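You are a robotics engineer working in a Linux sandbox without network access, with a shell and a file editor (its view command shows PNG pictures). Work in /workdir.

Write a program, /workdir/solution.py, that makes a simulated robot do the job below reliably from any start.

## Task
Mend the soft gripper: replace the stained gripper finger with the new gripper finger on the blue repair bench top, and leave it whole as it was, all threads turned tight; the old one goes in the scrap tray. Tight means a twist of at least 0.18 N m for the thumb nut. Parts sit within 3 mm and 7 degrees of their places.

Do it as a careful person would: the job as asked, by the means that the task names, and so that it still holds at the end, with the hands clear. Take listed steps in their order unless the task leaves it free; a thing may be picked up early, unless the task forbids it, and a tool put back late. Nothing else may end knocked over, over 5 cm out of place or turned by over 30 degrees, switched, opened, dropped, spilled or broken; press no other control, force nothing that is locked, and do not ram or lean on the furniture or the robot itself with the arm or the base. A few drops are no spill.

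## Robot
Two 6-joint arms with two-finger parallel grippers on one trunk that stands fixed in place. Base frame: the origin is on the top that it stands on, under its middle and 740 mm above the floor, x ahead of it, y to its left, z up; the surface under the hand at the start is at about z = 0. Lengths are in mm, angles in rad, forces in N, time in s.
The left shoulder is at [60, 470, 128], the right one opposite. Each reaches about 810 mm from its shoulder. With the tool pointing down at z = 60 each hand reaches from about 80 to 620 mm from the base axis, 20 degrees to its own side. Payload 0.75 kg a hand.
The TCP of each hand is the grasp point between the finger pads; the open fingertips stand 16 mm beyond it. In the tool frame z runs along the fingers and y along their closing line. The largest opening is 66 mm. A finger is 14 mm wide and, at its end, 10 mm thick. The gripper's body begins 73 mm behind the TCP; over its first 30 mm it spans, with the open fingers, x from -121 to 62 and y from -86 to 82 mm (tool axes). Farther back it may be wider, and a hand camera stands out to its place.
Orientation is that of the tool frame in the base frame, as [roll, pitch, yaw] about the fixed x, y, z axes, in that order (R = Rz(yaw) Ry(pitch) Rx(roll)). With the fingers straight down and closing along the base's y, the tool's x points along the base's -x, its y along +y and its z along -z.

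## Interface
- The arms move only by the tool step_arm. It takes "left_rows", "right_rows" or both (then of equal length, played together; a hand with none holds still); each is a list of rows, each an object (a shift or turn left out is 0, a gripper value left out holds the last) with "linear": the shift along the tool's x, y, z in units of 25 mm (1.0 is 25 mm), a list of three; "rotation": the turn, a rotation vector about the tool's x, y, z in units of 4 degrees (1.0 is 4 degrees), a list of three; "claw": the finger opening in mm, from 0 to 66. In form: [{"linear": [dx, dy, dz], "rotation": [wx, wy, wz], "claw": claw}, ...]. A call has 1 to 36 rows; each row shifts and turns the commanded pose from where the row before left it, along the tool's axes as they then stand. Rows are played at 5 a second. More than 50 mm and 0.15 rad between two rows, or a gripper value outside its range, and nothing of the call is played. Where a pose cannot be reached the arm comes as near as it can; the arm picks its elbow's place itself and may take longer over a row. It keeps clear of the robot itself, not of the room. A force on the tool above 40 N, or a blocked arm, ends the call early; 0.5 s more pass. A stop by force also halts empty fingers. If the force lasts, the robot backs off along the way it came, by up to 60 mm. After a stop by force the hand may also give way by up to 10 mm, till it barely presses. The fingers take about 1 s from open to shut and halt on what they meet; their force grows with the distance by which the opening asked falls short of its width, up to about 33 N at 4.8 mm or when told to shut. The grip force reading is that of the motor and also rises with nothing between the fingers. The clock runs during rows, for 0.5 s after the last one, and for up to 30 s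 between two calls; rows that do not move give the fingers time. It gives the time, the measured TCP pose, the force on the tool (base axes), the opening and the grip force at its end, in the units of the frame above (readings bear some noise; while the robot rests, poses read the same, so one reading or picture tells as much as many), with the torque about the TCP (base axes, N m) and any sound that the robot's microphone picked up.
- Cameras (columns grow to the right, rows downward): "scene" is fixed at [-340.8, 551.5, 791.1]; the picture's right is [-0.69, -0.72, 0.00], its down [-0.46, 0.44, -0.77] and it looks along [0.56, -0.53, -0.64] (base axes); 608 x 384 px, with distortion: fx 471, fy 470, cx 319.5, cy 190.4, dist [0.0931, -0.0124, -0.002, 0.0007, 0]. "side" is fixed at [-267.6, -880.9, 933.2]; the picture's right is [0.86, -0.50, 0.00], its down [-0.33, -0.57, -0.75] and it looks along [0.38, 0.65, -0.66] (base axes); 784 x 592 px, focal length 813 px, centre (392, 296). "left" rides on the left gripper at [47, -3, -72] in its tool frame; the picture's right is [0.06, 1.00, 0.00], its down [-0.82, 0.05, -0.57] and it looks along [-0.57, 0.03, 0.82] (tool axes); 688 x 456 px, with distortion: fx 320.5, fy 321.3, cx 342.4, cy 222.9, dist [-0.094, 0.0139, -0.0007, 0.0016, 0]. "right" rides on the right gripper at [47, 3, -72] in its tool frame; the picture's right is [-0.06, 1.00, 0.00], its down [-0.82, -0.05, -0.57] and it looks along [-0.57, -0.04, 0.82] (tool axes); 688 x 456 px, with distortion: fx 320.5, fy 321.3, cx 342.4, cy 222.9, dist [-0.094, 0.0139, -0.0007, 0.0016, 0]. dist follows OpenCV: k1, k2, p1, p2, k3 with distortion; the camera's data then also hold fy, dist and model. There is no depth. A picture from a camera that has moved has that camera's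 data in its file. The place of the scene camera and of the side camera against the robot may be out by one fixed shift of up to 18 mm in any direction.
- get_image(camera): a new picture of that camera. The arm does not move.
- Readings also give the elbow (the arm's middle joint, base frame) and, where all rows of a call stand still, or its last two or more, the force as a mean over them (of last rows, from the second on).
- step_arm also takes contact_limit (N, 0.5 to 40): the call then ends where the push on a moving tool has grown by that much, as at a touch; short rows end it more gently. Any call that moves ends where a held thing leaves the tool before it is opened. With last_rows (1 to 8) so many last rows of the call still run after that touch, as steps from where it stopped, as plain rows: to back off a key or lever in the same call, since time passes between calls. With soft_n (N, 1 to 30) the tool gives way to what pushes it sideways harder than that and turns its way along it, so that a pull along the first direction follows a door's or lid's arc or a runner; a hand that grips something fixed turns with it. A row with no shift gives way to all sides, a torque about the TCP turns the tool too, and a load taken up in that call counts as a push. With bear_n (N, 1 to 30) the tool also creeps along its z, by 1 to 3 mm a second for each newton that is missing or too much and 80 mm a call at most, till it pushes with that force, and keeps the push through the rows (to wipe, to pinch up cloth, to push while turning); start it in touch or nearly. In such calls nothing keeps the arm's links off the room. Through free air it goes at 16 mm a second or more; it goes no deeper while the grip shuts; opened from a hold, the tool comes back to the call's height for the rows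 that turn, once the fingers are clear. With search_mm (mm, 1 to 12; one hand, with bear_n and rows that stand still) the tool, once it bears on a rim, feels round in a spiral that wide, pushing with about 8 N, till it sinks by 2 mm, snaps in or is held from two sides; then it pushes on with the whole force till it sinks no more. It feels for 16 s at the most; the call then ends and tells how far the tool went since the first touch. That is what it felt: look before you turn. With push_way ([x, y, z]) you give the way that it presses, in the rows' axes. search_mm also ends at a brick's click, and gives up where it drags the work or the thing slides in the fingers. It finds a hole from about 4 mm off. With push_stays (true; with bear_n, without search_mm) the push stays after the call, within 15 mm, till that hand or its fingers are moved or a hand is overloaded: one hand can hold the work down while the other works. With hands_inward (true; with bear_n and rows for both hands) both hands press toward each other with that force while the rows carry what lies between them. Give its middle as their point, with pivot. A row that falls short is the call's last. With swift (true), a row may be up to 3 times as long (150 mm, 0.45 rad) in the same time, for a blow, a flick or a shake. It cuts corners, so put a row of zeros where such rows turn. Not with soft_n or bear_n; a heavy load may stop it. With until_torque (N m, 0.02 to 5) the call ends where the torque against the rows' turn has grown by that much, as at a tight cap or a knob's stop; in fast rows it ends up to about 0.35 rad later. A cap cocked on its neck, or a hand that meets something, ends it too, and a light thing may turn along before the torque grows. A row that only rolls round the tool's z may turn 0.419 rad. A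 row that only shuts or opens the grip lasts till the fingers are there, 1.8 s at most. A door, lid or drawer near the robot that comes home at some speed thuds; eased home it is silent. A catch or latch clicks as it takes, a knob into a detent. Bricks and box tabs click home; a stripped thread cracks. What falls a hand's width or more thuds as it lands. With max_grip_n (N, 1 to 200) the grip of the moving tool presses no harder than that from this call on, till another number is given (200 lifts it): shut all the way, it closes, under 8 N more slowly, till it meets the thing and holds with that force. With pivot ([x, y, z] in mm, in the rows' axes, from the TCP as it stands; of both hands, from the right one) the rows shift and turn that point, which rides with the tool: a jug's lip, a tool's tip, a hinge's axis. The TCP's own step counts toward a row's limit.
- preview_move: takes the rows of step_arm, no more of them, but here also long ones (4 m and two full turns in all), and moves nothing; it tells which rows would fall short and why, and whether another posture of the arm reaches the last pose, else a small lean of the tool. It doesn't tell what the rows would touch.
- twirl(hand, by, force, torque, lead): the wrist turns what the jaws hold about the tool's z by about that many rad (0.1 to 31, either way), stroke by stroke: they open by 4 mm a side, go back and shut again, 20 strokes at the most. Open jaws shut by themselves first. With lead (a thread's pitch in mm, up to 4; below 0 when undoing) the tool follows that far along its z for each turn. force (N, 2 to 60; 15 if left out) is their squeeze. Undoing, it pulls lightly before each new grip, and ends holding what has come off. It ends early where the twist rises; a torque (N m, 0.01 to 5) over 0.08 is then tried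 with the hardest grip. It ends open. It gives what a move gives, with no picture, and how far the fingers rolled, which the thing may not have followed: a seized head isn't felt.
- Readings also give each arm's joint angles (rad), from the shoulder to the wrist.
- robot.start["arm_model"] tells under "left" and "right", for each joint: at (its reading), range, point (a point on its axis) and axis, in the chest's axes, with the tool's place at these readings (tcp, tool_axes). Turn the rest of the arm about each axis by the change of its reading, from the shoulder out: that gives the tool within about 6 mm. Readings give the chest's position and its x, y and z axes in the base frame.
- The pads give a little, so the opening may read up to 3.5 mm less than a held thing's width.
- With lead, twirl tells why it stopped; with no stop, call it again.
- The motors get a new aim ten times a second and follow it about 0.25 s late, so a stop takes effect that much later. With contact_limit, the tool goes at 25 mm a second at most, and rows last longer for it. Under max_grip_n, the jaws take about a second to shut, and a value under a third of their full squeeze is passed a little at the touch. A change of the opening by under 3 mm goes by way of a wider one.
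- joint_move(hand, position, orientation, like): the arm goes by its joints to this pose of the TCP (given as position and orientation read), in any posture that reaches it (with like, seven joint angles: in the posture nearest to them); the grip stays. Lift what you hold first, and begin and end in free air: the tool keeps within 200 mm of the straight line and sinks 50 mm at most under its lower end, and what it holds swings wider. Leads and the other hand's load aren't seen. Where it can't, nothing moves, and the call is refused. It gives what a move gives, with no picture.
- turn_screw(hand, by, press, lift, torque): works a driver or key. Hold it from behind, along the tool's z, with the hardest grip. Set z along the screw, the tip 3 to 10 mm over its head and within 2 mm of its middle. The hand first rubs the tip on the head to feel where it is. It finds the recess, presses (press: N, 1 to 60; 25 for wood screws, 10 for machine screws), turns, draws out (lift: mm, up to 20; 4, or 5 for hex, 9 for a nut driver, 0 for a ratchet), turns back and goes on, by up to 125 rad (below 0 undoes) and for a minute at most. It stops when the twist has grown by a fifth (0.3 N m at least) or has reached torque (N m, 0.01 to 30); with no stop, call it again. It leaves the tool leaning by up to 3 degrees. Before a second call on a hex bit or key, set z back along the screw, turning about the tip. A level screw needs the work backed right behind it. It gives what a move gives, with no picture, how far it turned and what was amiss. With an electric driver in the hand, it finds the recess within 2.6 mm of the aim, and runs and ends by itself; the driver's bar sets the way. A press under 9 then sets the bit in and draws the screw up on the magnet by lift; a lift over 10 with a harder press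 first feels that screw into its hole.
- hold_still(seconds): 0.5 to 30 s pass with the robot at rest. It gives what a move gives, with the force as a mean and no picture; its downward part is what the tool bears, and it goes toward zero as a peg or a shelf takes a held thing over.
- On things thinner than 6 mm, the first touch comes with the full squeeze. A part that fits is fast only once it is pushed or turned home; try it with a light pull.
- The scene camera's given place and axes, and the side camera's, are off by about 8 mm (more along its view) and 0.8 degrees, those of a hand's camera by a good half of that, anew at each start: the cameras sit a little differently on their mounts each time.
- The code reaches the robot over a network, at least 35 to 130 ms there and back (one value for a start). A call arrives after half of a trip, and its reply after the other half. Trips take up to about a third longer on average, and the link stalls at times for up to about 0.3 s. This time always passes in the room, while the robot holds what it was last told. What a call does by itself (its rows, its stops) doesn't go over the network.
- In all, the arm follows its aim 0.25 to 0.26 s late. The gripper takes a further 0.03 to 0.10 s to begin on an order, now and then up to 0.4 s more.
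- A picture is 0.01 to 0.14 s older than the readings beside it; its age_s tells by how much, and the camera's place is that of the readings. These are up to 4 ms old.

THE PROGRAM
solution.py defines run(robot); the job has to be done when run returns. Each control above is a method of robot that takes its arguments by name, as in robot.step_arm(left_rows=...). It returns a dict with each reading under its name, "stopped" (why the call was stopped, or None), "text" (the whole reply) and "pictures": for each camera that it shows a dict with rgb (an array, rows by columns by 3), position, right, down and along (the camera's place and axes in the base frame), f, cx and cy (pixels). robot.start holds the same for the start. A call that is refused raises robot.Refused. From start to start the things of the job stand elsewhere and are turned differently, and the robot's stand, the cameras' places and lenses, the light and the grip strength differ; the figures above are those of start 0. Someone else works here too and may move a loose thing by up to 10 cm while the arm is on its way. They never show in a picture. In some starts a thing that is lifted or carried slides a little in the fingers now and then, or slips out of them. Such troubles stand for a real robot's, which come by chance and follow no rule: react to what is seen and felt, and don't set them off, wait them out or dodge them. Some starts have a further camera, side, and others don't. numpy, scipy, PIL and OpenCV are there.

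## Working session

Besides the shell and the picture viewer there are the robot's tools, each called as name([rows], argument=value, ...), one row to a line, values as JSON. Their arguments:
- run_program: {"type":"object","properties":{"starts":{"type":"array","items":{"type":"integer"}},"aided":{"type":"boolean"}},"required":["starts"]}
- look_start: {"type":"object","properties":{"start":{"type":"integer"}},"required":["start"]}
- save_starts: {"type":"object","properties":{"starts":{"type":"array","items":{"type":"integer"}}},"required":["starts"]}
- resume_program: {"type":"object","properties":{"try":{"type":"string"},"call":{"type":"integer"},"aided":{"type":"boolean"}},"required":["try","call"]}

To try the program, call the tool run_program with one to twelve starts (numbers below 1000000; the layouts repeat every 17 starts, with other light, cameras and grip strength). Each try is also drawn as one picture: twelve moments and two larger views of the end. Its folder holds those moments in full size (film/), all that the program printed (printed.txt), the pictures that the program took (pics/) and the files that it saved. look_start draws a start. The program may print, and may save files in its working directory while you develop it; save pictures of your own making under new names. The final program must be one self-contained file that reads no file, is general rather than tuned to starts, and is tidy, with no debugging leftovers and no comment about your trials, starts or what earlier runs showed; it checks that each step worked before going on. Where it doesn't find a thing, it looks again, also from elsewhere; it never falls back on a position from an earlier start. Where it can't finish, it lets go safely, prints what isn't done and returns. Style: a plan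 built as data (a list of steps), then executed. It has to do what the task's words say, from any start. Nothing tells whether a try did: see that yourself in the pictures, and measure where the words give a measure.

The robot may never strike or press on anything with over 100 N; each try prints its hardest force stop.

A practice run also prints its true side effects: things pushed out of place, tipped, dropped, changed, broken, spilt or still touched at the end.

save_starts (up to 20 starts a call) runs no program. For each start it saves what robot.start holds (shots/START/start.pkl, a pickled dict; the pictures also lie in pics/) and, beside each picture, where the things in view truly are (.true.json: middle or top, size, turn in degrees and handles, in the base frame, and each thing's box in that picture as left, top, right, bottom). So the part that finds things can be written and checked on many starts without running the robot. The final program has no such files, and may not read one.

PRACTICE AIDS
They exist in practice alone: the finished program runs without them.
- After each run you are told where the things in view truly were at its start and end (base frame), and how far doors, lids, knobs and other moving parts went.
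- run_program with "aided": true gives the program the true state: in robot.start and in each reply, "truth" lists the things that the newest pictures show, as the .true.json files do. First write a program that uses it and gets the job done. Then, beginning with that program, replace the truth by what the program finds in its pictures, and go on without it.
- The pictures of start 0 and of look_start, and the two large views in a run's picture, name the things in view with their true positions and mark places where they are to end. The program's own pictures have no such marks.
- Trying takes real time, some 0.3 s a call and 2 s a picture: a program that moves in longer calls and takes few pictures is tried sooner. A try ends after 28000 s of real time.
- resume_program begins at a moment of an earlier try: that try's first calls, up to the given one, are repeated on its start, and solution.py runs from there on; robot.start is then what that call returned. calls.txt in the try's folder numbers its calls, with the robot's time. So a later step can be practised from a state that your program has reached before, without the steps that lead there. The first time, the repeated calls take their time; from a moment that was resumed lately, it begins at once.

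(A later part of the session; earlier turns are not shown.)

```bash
    def __init__(s,r): s._r=r; s.start=r.start; s.Refused=r.Refused; s.L=[('start','',{},r.start)]; s.n=0; s.t=r.start['time_s']; s.truth=None
    def __getattr__(s,name):
        def f(**k):
            r=getattr(s._r,name)(**k); s.n+=1; s.t=r.get('time_s',s.t)
            if name=='get_image': s.truth=r.get('truth')
            s.L.append((name,s.n,k,r))
            if r.get('stopped'): print('      STOP',s.n,r['stopped'])
            x=[l for l in r['text'].split('\n') if l and not l.startswith(('left_','right_','chest','time_s','left joints','right joints','stopped in',' taken'))]
            if x and name!='get_image': print('      TEXT',x)
            return r
        return f
    def save(s): _pk.dump(s.L,open('log.pkl','wb'))
def _P(*a): print('   ',_R.n,f'{_R.t:.0f}s',*a)
def _wrap(cls,name,after):
    f=getattr(cls,name)
    def g(*a,**k):
        r=f(*a,**k); after(r,*a,**k); return r
    setattr(cls,name,g)
def _st(h):
    s=f"F{h.read('force')} Tz{h.read('torque')[2]:.2f} w{h.opening}/{float(h.read('grip_force')):.0f}"
    if h.load and _J.base: w=_J.stud.inverse@h.pose@h.load.hold; s+=f' load@stud{w.p}' if norm(w.p[:2])<20 else ''
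    return s
_wrap(Hand,'shift',lambda r,h,g,stride=40,**o:_P('shift' if not o else 'lower',h.side[0],g.p,'gap',g.p-h.pose.p,turn_of(g.R@h.pose.R.T),_st(h)))
_wrap(Hand,'bear',lambda r,h,f,rows,**o:_P('bear',f,len(rows),o,h.pose.p,_st(h)))
_wrap(Hand,'roll',lambda r,h,d,*a,**o:_P('roll',round(d),o,h.pose.p,'twist',round(h.twist(h.pose)),_st(h)))
_wrap(Hand,'set_jaws',lambda r,h,w,*a:_P('jaws',w,h.pose.p,_st(h)))
_FITS=[]
_wrap(Picture,'fit',lambda r,*a,**k:_FITS.append(f'{r.share:.2f}/{r.count}'))
def _fits():
    s=' '.join(_FITS); _FITS.clear(); return s
def _true(th,near):
    nm={'thumb nut':'thumb nut','collar':'clamp collar','stained finger':'stained gripper finger','new finger':'gripper finger','scrap tray':'scrap tray'}[th.name]
    T=[t for t in _R.truth or [] if t['name']==nm and not(t['centre'][2]>35 and abs(t['centre'][1]-_GOOD[0])<3 and abs(t['centre'][0]-160)<25)]
    return ' true '+str([(t['centre'],t['yaw']+90,t['tilt']) for t in T]) if T else ''
_GOOD=[38]
_wrap(Job,'sight',lambda r,j,h:_P('sight',_fits(),turn_of(h.error.R),h.error.p))
_wrap(Job,'locate',lambda r,j,h,p,t,g,s:_P('locate',t.name,_fits(),*((r(t.middle),round(r.yaw,1),'tilt',np.degrees(r.R[:2,2]),*(('hold',(h.pose.inverse@r).p,np.degrees((h.pose.inverse@r).R[:2,2])) if t is h.load else ())) if r else ('NONE',g(t.middle))),_true(t,g)))
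_wrap(Job,'recognise_gripper',lambda r,j,h,p:_P('gripper',_fits(),j.side))
_co=carry_out
def _save(job,name):
    b=_io.BytesIO(); p=_pk.Pickler(b); p.persistent_id=lambda o:'r' if o is _R else None; p.dump((job,_R.n)); open(name,'wb').write(b.getvalue())
def _load(path):
    u=_pk.Unpickler(open('/workdir/runs/'+path,'rb')); u.persistent_load=lambda i:_R; job,_R.n=u.load(); return job
def carry_out(job,step):
    k=PLAN.index(step); _save(job,f'step{k}.pkl'); print(f'== step {k} call {_R.n} t={_R.t:.0f} ',end='')
    r=_co(job,step)
    if step.action.__name__=='find_gripper' and r: print('    base',job.base.p,job.base.yaw); _GOOD[0]=38 if job.base.p[1]<25 else 88
    return r
_run=run
_ji=Job.__init__
def _init(s,r):
    global _J; _J=s; _ji(s,r)
Job.__init__=_init
RESUME=None; UNTIL=99; EXPERIMENT=None
def run(robot):
    global _R,_J
    _R=_Log(robot)
    try:
        if RESUME:
            _J=_load(f'{RESUME[0]}/step{RESUME[1]}.pkl'); _GOOD[0]=38 if _J.base.p[1]<25 else 88
            if EXPERIMENT: return EXPERIMENT(_J)
            for step in PLAN[RESUME[1]:UNTIL]:
                if not carry_out(_J,step): print('Not done'); return
        else: _run(_R)
    finally: _R.save()
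EOF
cat > build.sh <<'EOF'
#!/bin/bash
# build.sh -> final program;  build.sh trace.py [x.py] -> with development tracing
cd /workdir; cat src/*.py "$@" > solution.py; python3 -c "import ast;ast.parse(open('solution.py').read())"
EOF
chmod +x build.sh; ./build.sh trace.py
cat > t19.py <<'EOF'
from dev import *
class Rb: pass
for s in (1,2,3,4,7,9,10,11,12,13,15,16):
    L,C=load(f'010_start{s}/'); rb=Rb(); rb.start=L[0][3]; j=Job(rb)
    for h in j.hands.values(): j.calibrate(h)
    h=j.hands['right']; c=C[2]; h.reply=c.read; t=time.time(); f=j.recognise_gripper(h,c); w=h.camera@f
    print(s,w.p,round(w.yaw,1),j.side,round(time.time()-t,1),end=' | ')
    j.base=level([*w.p[:2],0],w.yaw); h.correct(j.base@f.inverse@h.mount.inverse)
    h=j.hands['left']; c=C[0]; h.reply=c.read; th=j.things['new']; tr=[t for t in c.truth if t['name']=='gripper finger' and t['centre'][2]<20]
    for o in j.outlines(h,c,th):
        print('o',o.mean(0)[:2].round(),end=' ')
        for g in th.guesses(o):
            p=j.locate(h,c,th,g,[2,2,4,7,7,3]); print('guess',g(th.middle).round(),round(g.yaw),'->',p and (p(th.middle).round(),round(p.yaw)),end=' ')
    print('true',[(t['centre'],wrapped(t['yaw']+90)) for t in tr])
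EOF
python3 t19.py
```

```text
1 [193.71  -4.52   0.03] -0.6 -1 1.3 | o [147. 177.] guess [163. 175.  10.] 161 -> (array([167., 169.,   9.]), 156) true [([171.0, 170.0, 10.0], 156.0)]
2 [163.32   0.27  -0.69] -6.9 -1 0.7 | o [294. 161.] guess [310. 159.  10.] 165 -> (array([306., 160.,  13.]), 166) o [234.  18.] true [([291.0, 162.0, 10.0], 167.0)]
3 [185.5  -13.74   2.13] -4.5 -1 0.7 | o [ 96. 345.] o [159.  51.] guess [157.  42.  10.] 20 -> (array([164.,  36.,  12.]), 13) true [([46.0, 310.0, 10.0], -149.0)]
4 [181.2   -9.96   2.6 ] -6.0 -1 0.8 | o [113. 238.] o [111. -26.] true [([101.0, 242.0, 10.0], -141.0)]
7 [189.42  31.61  -3.58] 2.2 -1 1.2 | o [110. 274.] guess [117. 267.  10.] 118 -> (array([114., 268.,  10.]), 119) o [135.  82.] guess [148.  88.  10.] -164 -> (array([145.,  76.,  12.]), -164) true [([139.0, 271.0, 10.0], 120.0)]
9 [188.84  58.85   1.38] -0.7 -1 1.2 | o [206.  40.] o [200. 257.] guess [196. 264.  10.] -76 -> (array([198., 259.,   5.]), -72) o [122.  39.] true [([217.0, 272.0, 10.0], -72.0)]
10 [171.53 -18.1   -0.31] -4.9 -1 0.8 | o [235.   2.] o [108. 150.] o [108. -39.] true [([95.0, 153.0, 10.0], 32.0)]
11 [177.42  -6.56   2.62] 3.1 -1 1.3 | o [238. -11.] o [ 73. 271.] true [([41.0, 224.0, 10.0], -90.0)]
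12 [167.99   2.98   1.83] 0.3 -1 1.2 | o [ 89. 324.] true [([86.0, 289.0, 10.0], 64.0)]
13 [174.38  13.06   0.76] -2.1 -1 1.4 | o [211. -19.] o [142. 117.] guess [153. 124.  10.] -156 -> (array([141., 121.,  13.]), -153) o [127. -21.] true [([159.0, 137.0, 10.0], -156.0)]
15 [172.64  31.06  -4.07] -4.3 -1 0.7 | o [313. 175.] guess [327. 178.  10.] -174 -> (array([322., 179.,  13.]), -172) o [213.  86.] true [([309.0, 183.0, 10.0], -173.0)]
16 [169.82  15.22   2.86] 2.7 -1 1.2 | o [232.  33.] o [136. 167.] guess [147. 174.  10.] -156 -> (array([144., 171.,   6.]), -155) true [([138.0, 168.0, 10.0], -157.0)]
```

```bash
cd /workdir && wc -l src/*.py trace.py && cat src/10_geometry.py src/20_models.py src/30_vision.py
```

```text
   74 src/10_geometry.py
  115 src/20_models.py
  178 src/30_vision.py
  197 src/40_hand.py
   50 src/50_things.py
  389 src/60_job.py
   62 src/70_plan.py
   73 trace.py
 1138 total
"""Replaces the stained finger of the soft gripper with the new one.

Things are located by fitting edge models to the hand cameras' pictures. The soft gripper itself serves as the
reference that tells where each hand truly is; the jaws in the picture tell how each camera sits on its hand.
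"""
from dataclasses import dataclass
from itertools import permutations
from typing import Callable, NamedTuple

import cv2
import numpy as np
from scipy.spatial import ConvexHull
from scipy.spatial.transform import Rotation

RANDOM = np.random.default_rng(0)


# ------------------------------------------------------------------------------------------------ geometry

class Pose:
    """A rigid transform: the axes R and the origin p of one frame in another."""

    def __init__(self, R=np.eye(3), p=(0, 0, 0)):
        self.R, self.p = np.array(R, float), np.array(p, float)

    def __matmul__(self, other):
        return Pose(self.R @ other.R, self(other.p))

    def __call__(self, points):
        return np.asarray(points, float) @ self.R.T + self.p

    @property
    def inverse(self):
        return Pose(self.R.T, -self.R.T @ self.p)

    @property
    def yaw(self):
        return heading(self.R[:, 0])

    def moved(self, shift):
        return Pose(self.R, self.p + shift)

    def raised(self, height):
        return self.moved([0, 0, height])


def turn(degrees):
    return Rotation.from_rotvec(degrees, degrees=True).as_matrix()


def turn_of(R):
    return Rotation.from_matrix(R).as_rotvec(degrees=True)


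def level(p, yaw=0.0):
    return Pose(turn([0, 0, yaw]), p)


def downward(p, yaw=0.0):
    """A tool pose with the fingers straight down; at yaw 0 its camera looks ahead."""
    return level(p, yaw) @ Pose(np.diag([-1, 1, -1]))


def norm(v):
    return np.linalg.norm(v, axis=-1)


def heading(v):
    return np.degrees(np.arctan2(v[1], v[0]))


def wrapped(degrees):
    return (degrees + 180) % 360 - 180


# ------------------------------------------------------------------------------------------------ shapes

def line(a, b, spacing=4.0):
    """Samples of a straight edge, as rows of point and tangent."""
    a, b = np.array(a, float), np.array(b, float)
    count = max(2, round(norm(b - a) / spacing))
    points = a + np.outer((np.arange(count) + 0.5) / count, b - a)
    return np.hstack([points, np.tile((b - a) / norm(b - a), (count, 1))])


def path(corners, z, spacing=4.0):
    return np.vstack([line((*a, z), (*b, z), spacing) for a, b in zip(corners, corners[1:])])


def ring(x, y, z, radius, count=12):
    a = np.arange(count) * 2 * np.pi / count
    return np.c_[x + radius * np.cos(a), y + radius * np.sin(a), z + 0 * a, -np.sin(a), np.cos(a), 0 * a]


def prism(outline, low, high):
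    """The corners of an upright convex solid."""
    return np.array([(x, y, z) for z in (low, high) for x, y in outline], float)


def box(x0, x1, y0, y1, low, high):
    return prism([(x0, y0), (x1, y0), (x1, y1), (x0, y1)], low, high)


def drum(x, y, radius, low, high):
    return prism(ring(x, y, 0, radius, 16)[:, :2], low, high)


class Shape:
    """Edges to look for, and the convex solids that may hide them."""

    def __init__(self, edges=(), solids=()):
        self.edges = np.vstack([np.zeros((0, 6)), *edges])
        self.solids = list(solids)

    def __add__(self, other):
        return Shape([self.edges, other.edges], self.solids + other.solids)

    def at(self, pose):
        return Shape([np.hstack([pose(self.edges[:, :3]), self.edges[:, 3:] @ pose.R.T])],
                     [pose(corners) for corners in self.solids])

    def clearance(self, points):
        """Roughly, how near these points come to the solids."""
        faces = [ConvexHull(corners).equations for corners in self.solids]
        return min((np.atleast_2d(points) @ f[:, :3].T + f[:, 3]).max(1).min() for f in faces)

    def hides(self, points, eye):
        hidden = np.zeros(len(points), bool)
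        for corners in self.solids:
            faces = ConvexHull(corners).equations
            inside = -(points @ faces[:, :3].T + faces[:, 3] + 0.5)
            rate = (eye - points) @ faces[:, :3].T + 1e-9
            enters = np.where(rate < 0, inside / rate, 0).max(1)
            hidden |= np.maximum(enters, 0) < np.where(rate > 0, inside / rate, 1).min(1)
        return hidden


def jaws_shape(opening):
    """The outline of the robot's own jaws, in the tool frame."""
    corners = dict(tip=(8.4, 0.4, 16.8), heel=(-1.7, 0.0, 15.9), back=(17.5, 22.1, -30.5), root=(-24.3, 6.3, -48.3),
                   a=(6.1, 3.6, -21.5), b=(10.2, 6.1, -43.5), c=(16.8, 7.2, -50.5), d=(16.9, 8.3, -55.5),
                   e=(2.9, 8.0, -55.7))
    edges = [("tip", "back", 2), ("tip", "heel", 1.2), ("heel", "root", 2), ("a", "b", 2), ("b", "c", 1),
             ("d", "e", 1.5)]
    blade = np.array([corners[k] for k in ("tip", "heel", "back", "root")] + [(-27, 6, -56), (-27, 25, -56), (22, 4, -34)])
    knuckle = np.array([(x, y, z) for x, z in ((21, -32), (27, -42), (27, -56), (-27, -56)) for y in (6, 28)])
    shape = Shape()
    for side in (-1, 1):
        def placed(points):
            return (np.array(points) + [0, opening / 2, 0]) * [1, side, 1]
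        shape += Shape([line(placed(corners[a]), placed(corners[b]), spacing) for a, b, spacing in edges],
                       [placed(blade), placed(knuckle)])
    return shape


def finger_shape():
    """A gripper finger: the origin lies under its stud hole, the tip along -x, the gripping face toward +y."""
    outline = [(-115, 16), (28, 16), (28, -16), (-14, -16), (-115, 10), (-115, 16)]
    edges = [path(outline, 20, 3), ring(0, 0, 20, 3.5, 16), ring(19, 0, 20, 2.8, 12), path(outline[1:], 0, 4),
             line((-30, 16, 0), (28, 16, 0)), line((-15, -12, 20), (-15, 12, 20), 3)]
    edges += [line((x, y, 0), (x, y, 20)) for x, y in ((28, 16), (28, -16))]
    return Shape(edges, [prism(outline[:-1], 0, 20)])


def base_shape():
    """The soft gripper without its fingers: the origin lies on the bench between the studs, the housing along +x."""
    edges = [path([(-21.5, -104.5), (142.6, -104.5), (142.6, 104.5), (-21.5, 104.5), (-21.5, -104.5)], 7.7),
             path([(41.9, -65.9), (31.2, -65.9), (31.2, 65.9), (41.9, 65.9)], 35.7)]
    solids = [box(-21.5, 142.6, -104.5, 104.5, 0, 7.7), box(42, 112, -78, 78, 8, 62), box(31.2, 42, -66, 66, 8, 35.7),
              box(112, 136, -20, 20, 14, 54)]
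    for side in (-1, 1):
        edges += [ring(x, 94 * side, 10, 1.8) for x in (-11, 132)]
        edges += [path([(61, 80 * side), (61, 93.8 * side), (90, 93.8 * side), (90, 80 * side)], 38.6)]
        solids += [box(-22, 28, 21 * side, 55 * side, 8, 30), box(61, 90, 78 * side, 93.8 * side, 8, 38.6)]
    return Shape(edges, solids)


NUT_SHAPE = Shape([ring(0, 0, 16, 12.6, 32), ring(0, 0, 16, 3.5, 16), ring(0, 0, 0, 12.8, 32)],
                  [drum(0, 0, 12.6, 0, 16)])
COLLAR_SHAPE = Shape([ring(0, 0, 14, 13.6, 32), ring(0, 0, 14, 3.6, 16), ring(0, 0, 0, 13.8, 32)],
                     [drum(0, 0, 13.6, 0, 14)])
TRAY_SHAPE = Shape([line((-80, 64 * side, 29), (80, 64 * side, 29)) for side in (-1, 1)]
                   + [line((94 * side, -50, 29), (94 * side, 50, 29)) for side in (-1, 1)],
                   [box(-94, 94, -64, 64, 0, 29)])
FINGER_SHAPE = finger_shape()
BASE_SHAPE = base_shape()

MIRROR = Pose(np.diag([1, -1, 1]))
STUD_OFFSET, STUD_TOP, PITCH = 38.0, 72.0, 1.0

# ------------------------------------------------------------------------------------------------ vision

@dataclass
class Match:
    """A fitted shape: its pose in the camera's frame and the share of its visible edges that the picture bears out."""
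    pose: Pose
    share: float
    count: int

    def good(self, share, count):
        return self.share >= share and self.count >= count


class Picture:
    BINS = 8
    COLOURS = dict(green=(-9, -0.25, -9, -0.35), brass=(0.05, 0.65, -9, -0.8), brown=(0.12, 0.5, -1.0, -0.4),
                   red=(0.7, 9, -9, 9), blue=(-9, -0.15, 0.28, 9),
                   white=(-0.02, 0.25, -0.35, -0.06))  # bounds of log(red / green) and of log(blue / green)

    def __init__(self, data):
        self.rgb = np.asarray(data["rgb"], np.float32)
        self.size = np.array(self.rgb.shape[1::-1])
        axes = np.array([data["right"], data["down"], data["along"]], float).T
        self.pose = Pose(Rotation.from_matrix(axes).as_matrix(), data["position"])
        self.focal = np.array([data["f"], data.get("fy", data["f"])])
        self.centre = np.array([data["cx"], data["cy"]]) - 0.5
        self.dist = np.array(data.get("dist", np.zeros(5)), float)
        self.tones = 16 * np.sqrt(self.rgb)
        self.edge_maps = {}

    def project(self, points):
        """Pixels of points in the camera's frame."""
        x, y = np.moveaxis(np.clip(points[..., :2] / np.maximum(points[..., 2:], 1), -2, 2), -1, 0)
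        k1, k2, p1, p2, k3 = self.dist
        r = x * x + y * y
        gain = 1 + r * (k1 + r * (k2 + r * k3))
        bent = np.stack([x * gain + 2 * p1 * x * y + p2 * (r + 2 * x * x),
                         y * gain + p1 * (r + 2 * y * y) + 2 * p2 * x * y], -1)
        return bent * self.focal + self.centre

    def cast(self, pixels, camera, height):
        """Where the rays through these pixels meet a level plane, the camera standing at the given pose."""
        matrix = np.array([[self.focal[0], 0, self.centre[0]], [0, self.focal[1], self.centre[1]], [0, 0, 1]])
        flat = cv2.undistortPoints(np.array(pixels, float).reshape(-1, 1, 2), matrix, self.dist).reshape(-1, 2)
        rays = np.c_[flat, np.ones(len(flat))] @ camera.R.T
        return camera.p + rays * ((height - camera.p[2]) / np.minimum(rays[:, 2:], -1e-3))

    def cover(self, shape, margin=3):
        """The mask of what the solids of a shape, given in the camera's frame, cover."""
        mask = np.zeros(self.rgb.shape[:2], np.uint8)
        for corners in shape.solids:
            pairs = ConvexHull(corners).simplices[:, [0, 1, 1, 2, 2, 0]].reshape(-1, 2)
            steps = np.linspace(0, 1, 8)[:, None, None]
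            points = (corners[pairs[:, 0]] * steps + corners[pairs[:, 1]] * (1 - steps)).reshape(-1, 3)
            cv2.fillConvexPoly(mask, cv2.convexHull(np.round(self.project(points)).astype(np.int32)), 1)
        return cv2.dilate(mask, np.ones((2 * margin + 1,) * 2, np.uint8)) > 0

    def inside(self, pixels, mask=None):
        ok = ((pixels > 3) & (pixels < self.size - 4)).all(-1)
        if mask is not None:
            ok[ok] = ~mask[pixels[ok][:, 1].astype(int), pixels[ok][:, 0].astype(int)]
        return ok

    def coloured(self, colour):
        red, green, blue = np.log(cv2.GaussianBlur(self.rgb, (0, 0), 1.2) + 6).transpose(2, 0, 1)
        a, b, c, d = self.COLOURS[colour]
        return (a < red - green) & (red - green < b) & (c < blue - green) & (blue - green < d)

    def patches(self, colour, mask):
        """The patches of a colour outside the mask: the outline of each, and whether white lies around it."""
        found = cv2.morphologyEx(np.uint8(self.coloured(colour) & ~mask), cv2.MORPH_OPEN, np.ones((2, 2)))
        found = cv2.morphologyEx(found, cv2.MORPH_CLOSE, np.ones((5, 5)))
        white = self.coloured("white") & (self.rgb[..., 1] > 60)
        for outline in cv2.findContours(found, cv2.RETR_EXTERNAL, cv2.CHAIN_APPROX_NONE)[0]:
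            if cv2.contourArea(outline) > 60:
                rim = cv2.drawContours(np.zeros_like(found), [outline], 0, 1, 25) > found
                yield outline[:, 0], white[rim].mean() > 0.35

    def edge_map(self, blur):
        """For each direction, how near each pixel is to an edge that runs that way."""
        if not self.edge_maps:
            smooth = cv2.GaussianBlur(self.tones, (0, 0), 0.8)
            dx, dy = cv2.Sobel(smooth, -1, 1, 0) / 8, cv2.Sobel(smooth, -1, 0, 1) / 8
            strongest = (dx * dx + dy * dy).argmax(2)[..., None]
            dx, dy = (np.take_along_axis(d, strongest, 2)[..., 0] for d in (dx, dy))
            on_edge = cv2.Canny((dx * 16).astype(np.int16), (dy * 16).astype(np.int16), 40, 70, L2gradient=True) > 0
            angle = np.arctan2(dy, dx)
            self.edge_maps[0] = np.array([
                cv2.distanceTransform(np.uint8(~(on_edge & (abs(np.cos(angle - k * np.pi / self.BINS)) > 0.94))),
                                      cv2.DIST_L2, 3) for k in range(self.BINS)])
        if blur not in self.edge_maps:
            nearness = np.exp(-0.5 * (self.edge_maps[0] / blur) ** 2)
            self.edge_maps[blur] = nearness - 0.5 * np.array([cv2.blur(m, (61, 61)) for m in nearness])
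        return self.edge_maps[blur]

    def edge_offsets(self, pixels, normals, reach):
        """How far along each normal the most likely edge lies; not a number where there is none."""
        steps = np.arange(-reach - 1, reach + 1.01, 0.5)
        profile = 0
        for aside in (-1, 0, 1):
            spots = pixels[:, None] + steps[:, None] * normals[:, None] + aside * normals[:, None, ::-1] * [-1, 1]
            profile = profile + cv2.remap(self.tones, spots.astype(np.float32), None, cv2.INTER_CUBIC,
                                          borderMode=cv2.BORDER_REPLICATE) / 3
        slope = norm(profile[:, 2:] - profile[:, :-2])
        before, here, after, steps = slope[:, :-2], slope[:, 1:-1], slope[:, 2:], steps[2:-2]
        worth = np.where((here > before) & (here >= after) & (here > 4),
                         np.sqrt(here) * np.exp(-(steps / reach) ** 2), 0)
        offsets = steps + 0.25 * (before - after) / np.minimum(before - 2 * here + after, -1e-6)
        return np.where(worth.max(1) > 0, offsets[np.arange(len(pixels)), worth.argmax(1)], np.nan)

    def fit(self, shape, guess, frame, spread, mask=None):
        """Finds a shape near a guessed pose. It may be off by turns (degrees) about and shifts along the axes of
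        the frame, with the given standard deviations. Poses are in the camera's frame."""
        spread = np.array(spread, float)
        local = shape.at(frame.inverse @ guess)

        def placed(errors, points):
            errors = np.atleast_2d(errors) * spread
            R = frame.R @ turn(errors[:, :3])
            return points @ R.transpose(0, 2, 1) + frame(errors[:, 3:])[:, None]

        def pose_at(error):
            return frame @ Pose(turn(error[:3] * spread[:3]), error[3:] * spread[3:])

        def visible(error):
            pose = pose_at(error)
            edges = local.edges[~local.hides(local.edges[:, :3], pose.inverse.p)]
            pixels = self.project(pose(edges[:, :3]))
            along = self.project(pose(edges[:, :3] + 0.1 * edges[:, 3:])) - pixels
            normals = along[:, ::-1] * [1, -1] / (norm(along)[:, None] + 1e-9)
            ok = self.inside(pixels, mask)
            return edges[ok, :3], normals[ok]

        def sensitivity(error, points):
            pixels = self.project(placed(np.vstack([error, error + 1e-3 * np.eye(6)]), points))
            return pixels[0], np.moveaxis(pixels[1:] - pixels[0], 0, -1) / 1e-3

        def search(points, normals):
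            """An annealed random search; gives a few differing starts for the exact fit."""
            pixels, slopes = sensitivity(np.zeros(6), points)
            bins = np.round(np.arctan2(normals[:, 1], normals[:, 0]) * self.BINS / np.pi).astype(int) % self.BINS
            strength, ways = np.linalg.eigh(np.einsum("nij,nik->jk", slopes, slopes) / len(points))
            swarm = RANDOM.normal(size=(4000, 6)) * 1.2
            for blur in (6, 6, 4, 4, 3, 3, 2, 2, 1.5, 1.5):
                spots = np.clip(np.round(pixels + np.einsum("nij,sj->sni", slopes, swarm, optimize=True)),
                                0, self.size - 1).astype(np.int32)
                score = self.edge_map(blur)[bins, spots[..., 1], spots[..., 0]].mean(1) - 0.002 * (swarm ** 2).sum(1)
                best = swarm[np.argsort(-score)[:60]]
                stride = np.minimum(0.5, 0.6 * blur / np.sqrt(np.maximum(strength, 1e-9)))
                jumps = RANDOM.normal(size=(1200, 6)) * RANDOM.uniform(0.3, 1.5, (1200, 1))
                swarm = np.vstack([best, np.repeat(best, 20, 0) + (jumps * stride) @ ways.T])
            return best[[0, 10, 30]]

        def refine(error):
            share, points = 0.0, []
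            for reach in (4, 3, 3, 2.5, 2.5):
                points, normals = visible(error)
                if len(points) < 8:
                    return 0.0, 0, error
                pixels, slopes = sensitivity(error, points)
                offsets = np.nan_to_num(self.edge_offsets(pixels, normals, reach), nan=99)
                slopes, step = np.einsum("nij,ni->nj", slopes, normals), np.zeros(6)
                for _ in range(5):
                    weighted = slopes.T / (1 + ((offsets - slopes @ step) / (reach / 4)) ** 2) ** 2
                    step = np.linalg.solve(weighted @ slopes + np.eye(6), weighted @ offsets - error)
                error = error + step
                share = np.exp(-0.5 * ((offsets - slopes @ step) / 0.7) ** 2).mean()
            return share, len(points), error

        points, normals = visible(np.zeros(6))
        if len(points) < 8:
            return Match(guess, 0.0, 0)
        some = RANDOM.permutation(len(points))[:200]
        fits = [refine(start) for start in (np.zeros(6), *search(points[some], normals[some]))]
        share, count, error = max(fits, key=lambda fit: fit[0] - 0.002 * fit[2] @ fit[2])
        return Match(pose_at(error) @ frame.inverse @ guess, share, count)
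```

```bash
cd /workdir && cat src/40_hand.py src/50_things.py
```

```text
# ------------------------------------------------------------------------------------------------ hands

class Trouble(Exception):
    """A step did not work out."""


class Hand:
    """One arm with its jaws and its camera. Poses are true ones: the readings, less the error seen in pictures."""
    OPEN = 66.0
    TWIST = 160.0  # how far the wrist is rolled either way, in degrees
    SAFE_HEIGHT = 130.0  # from here on, the hand and its load pass over everything on the bench
    PLAY = np.array([1.5, 9.0, 5.0, 1.5, 2.5, 1.5]) / 1000  # a low guess at half of each joint's dead band, in rad

    def __init__(self, robot, side):
        self.robot, self.side = robot, side
        self.model = robot.start["arm_model"][side]
        self.chest = Pose(np.array(robot.start["chest axes"]).T, robot.start["chest position"])
        self.shoulder = self.chest(self.model["point"][0])
        self.reply = robot.start
        self.command = self.reading
        self.rest_lag = np.zeros(6)
        self.error = Pose()
        self.nominal_mount = self.reading.inverse @ Picture(robot.start["pictures"][side]).pose
        self.mount = self.nominal_mount
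        self.load = None

    def read(self, name):
        return np.array(self.reply[f"{self.side}_{name}"])

    @property
    def reading(self):
        return Pose(Rotation.from_euler("xyz", self.read("orientation")).as_matrix(), self.read("position"))

    @property
    def pose(self):
        return Pose(self.error.R @ self.reading.R, self.reading.p + self.error.p)

    @property
    def camera(self):
        return self.pose @ self.mount

    @property
    def opening(self):
        return float(self.read("width"))

    def correct(self, true_pose):
        self.error = Pose(true_pose.R @ self.reading.R.T, true_pose.p - self.reading.p)

    def as_read(self, pose):
        return Pose(self.error.R.T @ pose.R, pose.p - self.error.p)

    def jacobian(self):
        link, axes, points = self.chest, [], []
        for angle, at, point, axis in zip(self.read("joint angles"), *(self.model[k] for k in ("at", "point", "axis"))):
            if any(axis):
                axes.append(link.R @ axis)
                points.append(link(point))
                R = turn(np.array(axis) * np.degrees(angle - at))
                link = link @ Pose(R, point - R @ point)
        return np.vstack([np.cross(axes, self.reading.p - np.array(points)).T, np.transpose(axes)])

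    def joint_steps(self, pose):
        """The small joint turns that lead from the reading to this pose."""
        gap = np.r_[pose.p - self.reading.p, np.radians(turn_of(pose.R @ self.reading.R.T))]
        return np.linalg.solve(self.jacobian(), gap)

    def led(self, pose, lag):
        """The command that lies ahead of a pose by this lag in the joints."""
        gap = self.jacobian() @ lag
        return Pose(turn(np.degrees(gap[3:])) @ pose.R, pose.p + gap[:3])

    def bearing(self, point):
        return heading(point - self.shoulder)

    def twist(self, pose):
        """How far the wrist is rolled at this pose."""
        return wrapped(pose.yaw - 180 - self.bearing(pose.p))

    def twisted(self, point, twist):
        """The downward pose at a point with the wrist rolled so far."""
        return downward(point, self.bearing(np.array(point)) + twist)

    def rows_to(self, goal, stride):
        """Rows that ease the command over to a goal, rolling the way that the wrist allows."""
        start = self.command
        roll = self.twist(goal) - self.twist(start) + self.bearing(goal.p) - self.bearing(start.p)
        lean = turn_of(turn([0, 0, -roll]) @ goal.R @ start.R.T)
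        count = max(norm(goal.p - start.p) / stride, (abs(roll) + norm(lean)) / 7.5)
        count = int(np.ceil(count * 1.5)) if count > 1 else 1
        rows, before = [], start
        for t in np.arange(1, count + 1) / count:
            t = t * t * (3 - 2 * t)
            pose = Pose(turn([0, 0, roll * t]) @ turn(lean * t) @ start.R, start.p + t * (goal.p - start.p))
            step = before.inverse @ pose
            rows.append({"linear": (step.p / 25).tolist(), "rotation": (turn_of(step.R) / 4).tolist()})
            before = pose
        return rows

    def play(self, rows, **options):
        """Plays rows; tells whether they ran to their end."""
        for first in range(0, len(rows), 36):
            self.reply = self.robot.step_arm(**{self.side + "_rows": rows[first:first + 36]}, **options)
            if self.reply["stopped"]:
                self.forget_command()
                return False
        return True

    def forget_command(self):
        self.command, self.rest_lag = self.reading, np.zeros(6)

    def shift(self, goal, stride=40.0, **options):
        """One move that allows for the joints' friction, and learns from how they followed."""
        before, goal = self.reading, self.as_read(goal)
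        steps = self.joint_steps(goal)
        command = self.led(goal, self.rest_lag + self.PLAY * np.clip(steps / 0.002, -1, 1))
        rows = self.rows_to(command, stride) + [{}]
        self.command = command
        if not self.play(rows, **options):
            return False
        moved, lag = -self.joint_steps(before), self.joint_steps(command)
        self.rest_lag = np.where(abs(moved) > 0.003, lag - np.sign(moved) * self.PLAY,
                                 np.clip(self.rest_lag, lag - self.PLAY, lag + self.PLAY))
        stuck = (abs(steps) > 0.002) & (abs(moved) < np.minimum(0.003, 0.3 * abs(steps)))
        self.rest_lag += stuck * np.sign(steps) * self.PLAY / 2
        return True

    def is_at(self, goal, sideways, upward):
        gap = goal.p - self.pose.p
        return norm(gap[:2]) <= sideways and abs(gap[2]) <= upward and norm(turn_of(goal.R @ self.pose.R.T)) <= 2

    def go(self, goal, sideways=15.0, upward=15.0, stride=40.0):
        """Moves through free air, and corrects what the soft joints leave over."""
        for _ in range(4):
            if self.is_at(goal, sideways, upward):
                return
            if not self.shift(goal, stride if not self.is_at(goal, 10, 40) else min(stride, 8)):
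                raise Trouble(f"the {self.side} arm was stopped: {self.reply['stopped']}")
        if not self.is_at(goal, sideways + 10, upward + 10):
            raise Trouble(f"the {self.side} arm does not reach {np.round(goal.p)}")

    def rise(self, height=SAFE_HEIGHT):
        if self.pose.p[2] < height - 15:
            self.go(self.pose.raised(height - self.pose.p[2]), stride=15)

    def travel(self, goal):
        """Goes up, across and down again."""
        if not self.is_at(goal, 15, np.inf):
            self.rise()
            self.go(goal.raised(max(0, self.SAFE_HEIGHT - goal.p[2])))
        self.go(goal, stride=25)

    def lower(self, goal):
        """Goes straight down to the goal, or till it touches."""
        for _ in range(3):
            if not self.shift(goal, 6, contact_limit=15) or self.pose.p[2] < goal.p[2] + 1.5:
                return

    def bear(self, force, rows, **options):
        """Plays rows while pushing straight down with that force, or pulling up if it is below zero."""
        way = self.reading.R.T @ [0, 0, -np.sign(force)]
        ran = self.play(rows, bear_n=abs(force), push_way=way.tolist(), **options)
        self.forget_command()
        return ran

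    def roll(self, degrees, lead=0.0, stride=22.0, **options):
        """Rolls the wrist, clockwise seen from above, following a thread of that lead."""
        count, sink = int(abs(degrees) // stride) + 1, lead * degrees / 360
        self.command = self.command @ Pose(turn([0, 0, degrees]), [0, 0, sink])
        row = {"rotation": [0, 0, degrees / count / 4], "linear": [0, 0, sink / count / 25]}
        return self.play([row] * count + [{}], **options)

    def set_jaws(self, opening, grip=200):
        self.play([{"claw": min(opening, self.OPEN)}, {}], max_grip_n=grip)

    def grips(self, width):
        return width - 4.5 < self.opening < width + 2.5 and self.read("grip_force") > 4

    def look(self):
        return Picture(self.robot.get_image(camera=self.side)["pictures"][self.side])

    def jaws_mask(self, picture, margin=3):
        return picture.cover(jaws_shape(self.opening).at(self.mount.inverse), margin)

    def own_mask(self, picture):
        """What the jaws and their load hide."""
        load = self.load.shape.at(self.mount.inverse @ self.load.hold) if self.load else Shape()
        return self.jaws_mask(picture) | picture.cover(load, 6)

    def calibrate(self, picture):
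        """Finds how the camera sits on the hand, from the open jaws in its picture."""
        guess = self.nominal_mount.inverse
        match = picture.fit(Shape([jaws_shape(self.OPEN).edges]), guess, Pose(guess.R), [0.35] * 3 + [4] * 3)
        if match.good(0.65, 100):
            self.mount = match.pose.inverse
        return match.good(0.65, 100)


# ------------------------------------------------------------------------------------------------ things

@dataclass(eq=False)
class Thing:
    name: str
    shape: Shape
    colour: str
    size: tuple  # length, width and height
    middle: tuple  # in its own frame, as is the grip
    grip: tuple = (0, 0, 0)  # where the TCP takes it
    seat: float = 0.0  # the height of its underside on the soft gripper
    place: Pose = None  # where it was last known to be
    hold: Pose = None  # how it sits in the tool frame while it is held

    @property
    def width(self):
        return self.size[1]

    @property
    def is_round(self):
        return self.size[0] == self.size[1]

    def guesses(self, outline):
        """The poses on the bench that this outline may stand for."""
        flat = np.float32(outline[:, :2])
        hull = cv2.convexHull(flat)[:, 0]
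        corners = cv2.boxPoints(cv2.minAreaRect(flat))
        sides = sorted([corners[1] - corners[0], corners[2] - corners[1]], key=norm)
        if not 0.75 < norm(sides[1]) / self.size[0] < 1.7:
            return []
        if self.size[0] < 2 * self.size[1]:
            return [level([*corners.mean(0), 0], 0 if self.is_round else heading(sides[1]))]
        moments = cv2.moments(hull)
        centre = np.array([moments["m10"], moments["m01"]]) / moments["m00"]
        way = centre - hull[norm(hull - centre).argmax()]
        yaw = heading(way) + np.sign(self.middle[1]) * 6
        return [level([*centre, 0], yaw) @ Pose(p=[28, -3 * np.sign(self.middle[1]), 0])]


def things_for(side):
    """The things of the job, for a stained finger on that side (+1 or -1) of the soft gripper."""
    shape = FINGER_SHAPE if side < 0 else FINGER_SHAPE.at(MIRROR)
    finger = dict(shape=shape, size=(143, 32, 20), middle=(-43.5, -side, 10), grip=(4, 0, 20), seat=30)
    return dict(nut=Thing("thumb nut", NUT_SHAPE, "brass", (26, 26, 16), (0, 0, 8), (0, 0, 20), 64),
                collar=Thing("collar", COLLAR_SHAPE, "blue", (28, 28, 14), (0, 0, 7), (0, 0, 19), 50),
                old=Thing("stained finger", colour="brown", **finger),
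                new=Thing("new finger", colour="green", **finger),
                tray=Thing("scrap tray", TRAY_SHAPE, "red", (190, 130, 30), (0, 0, 15)))
```

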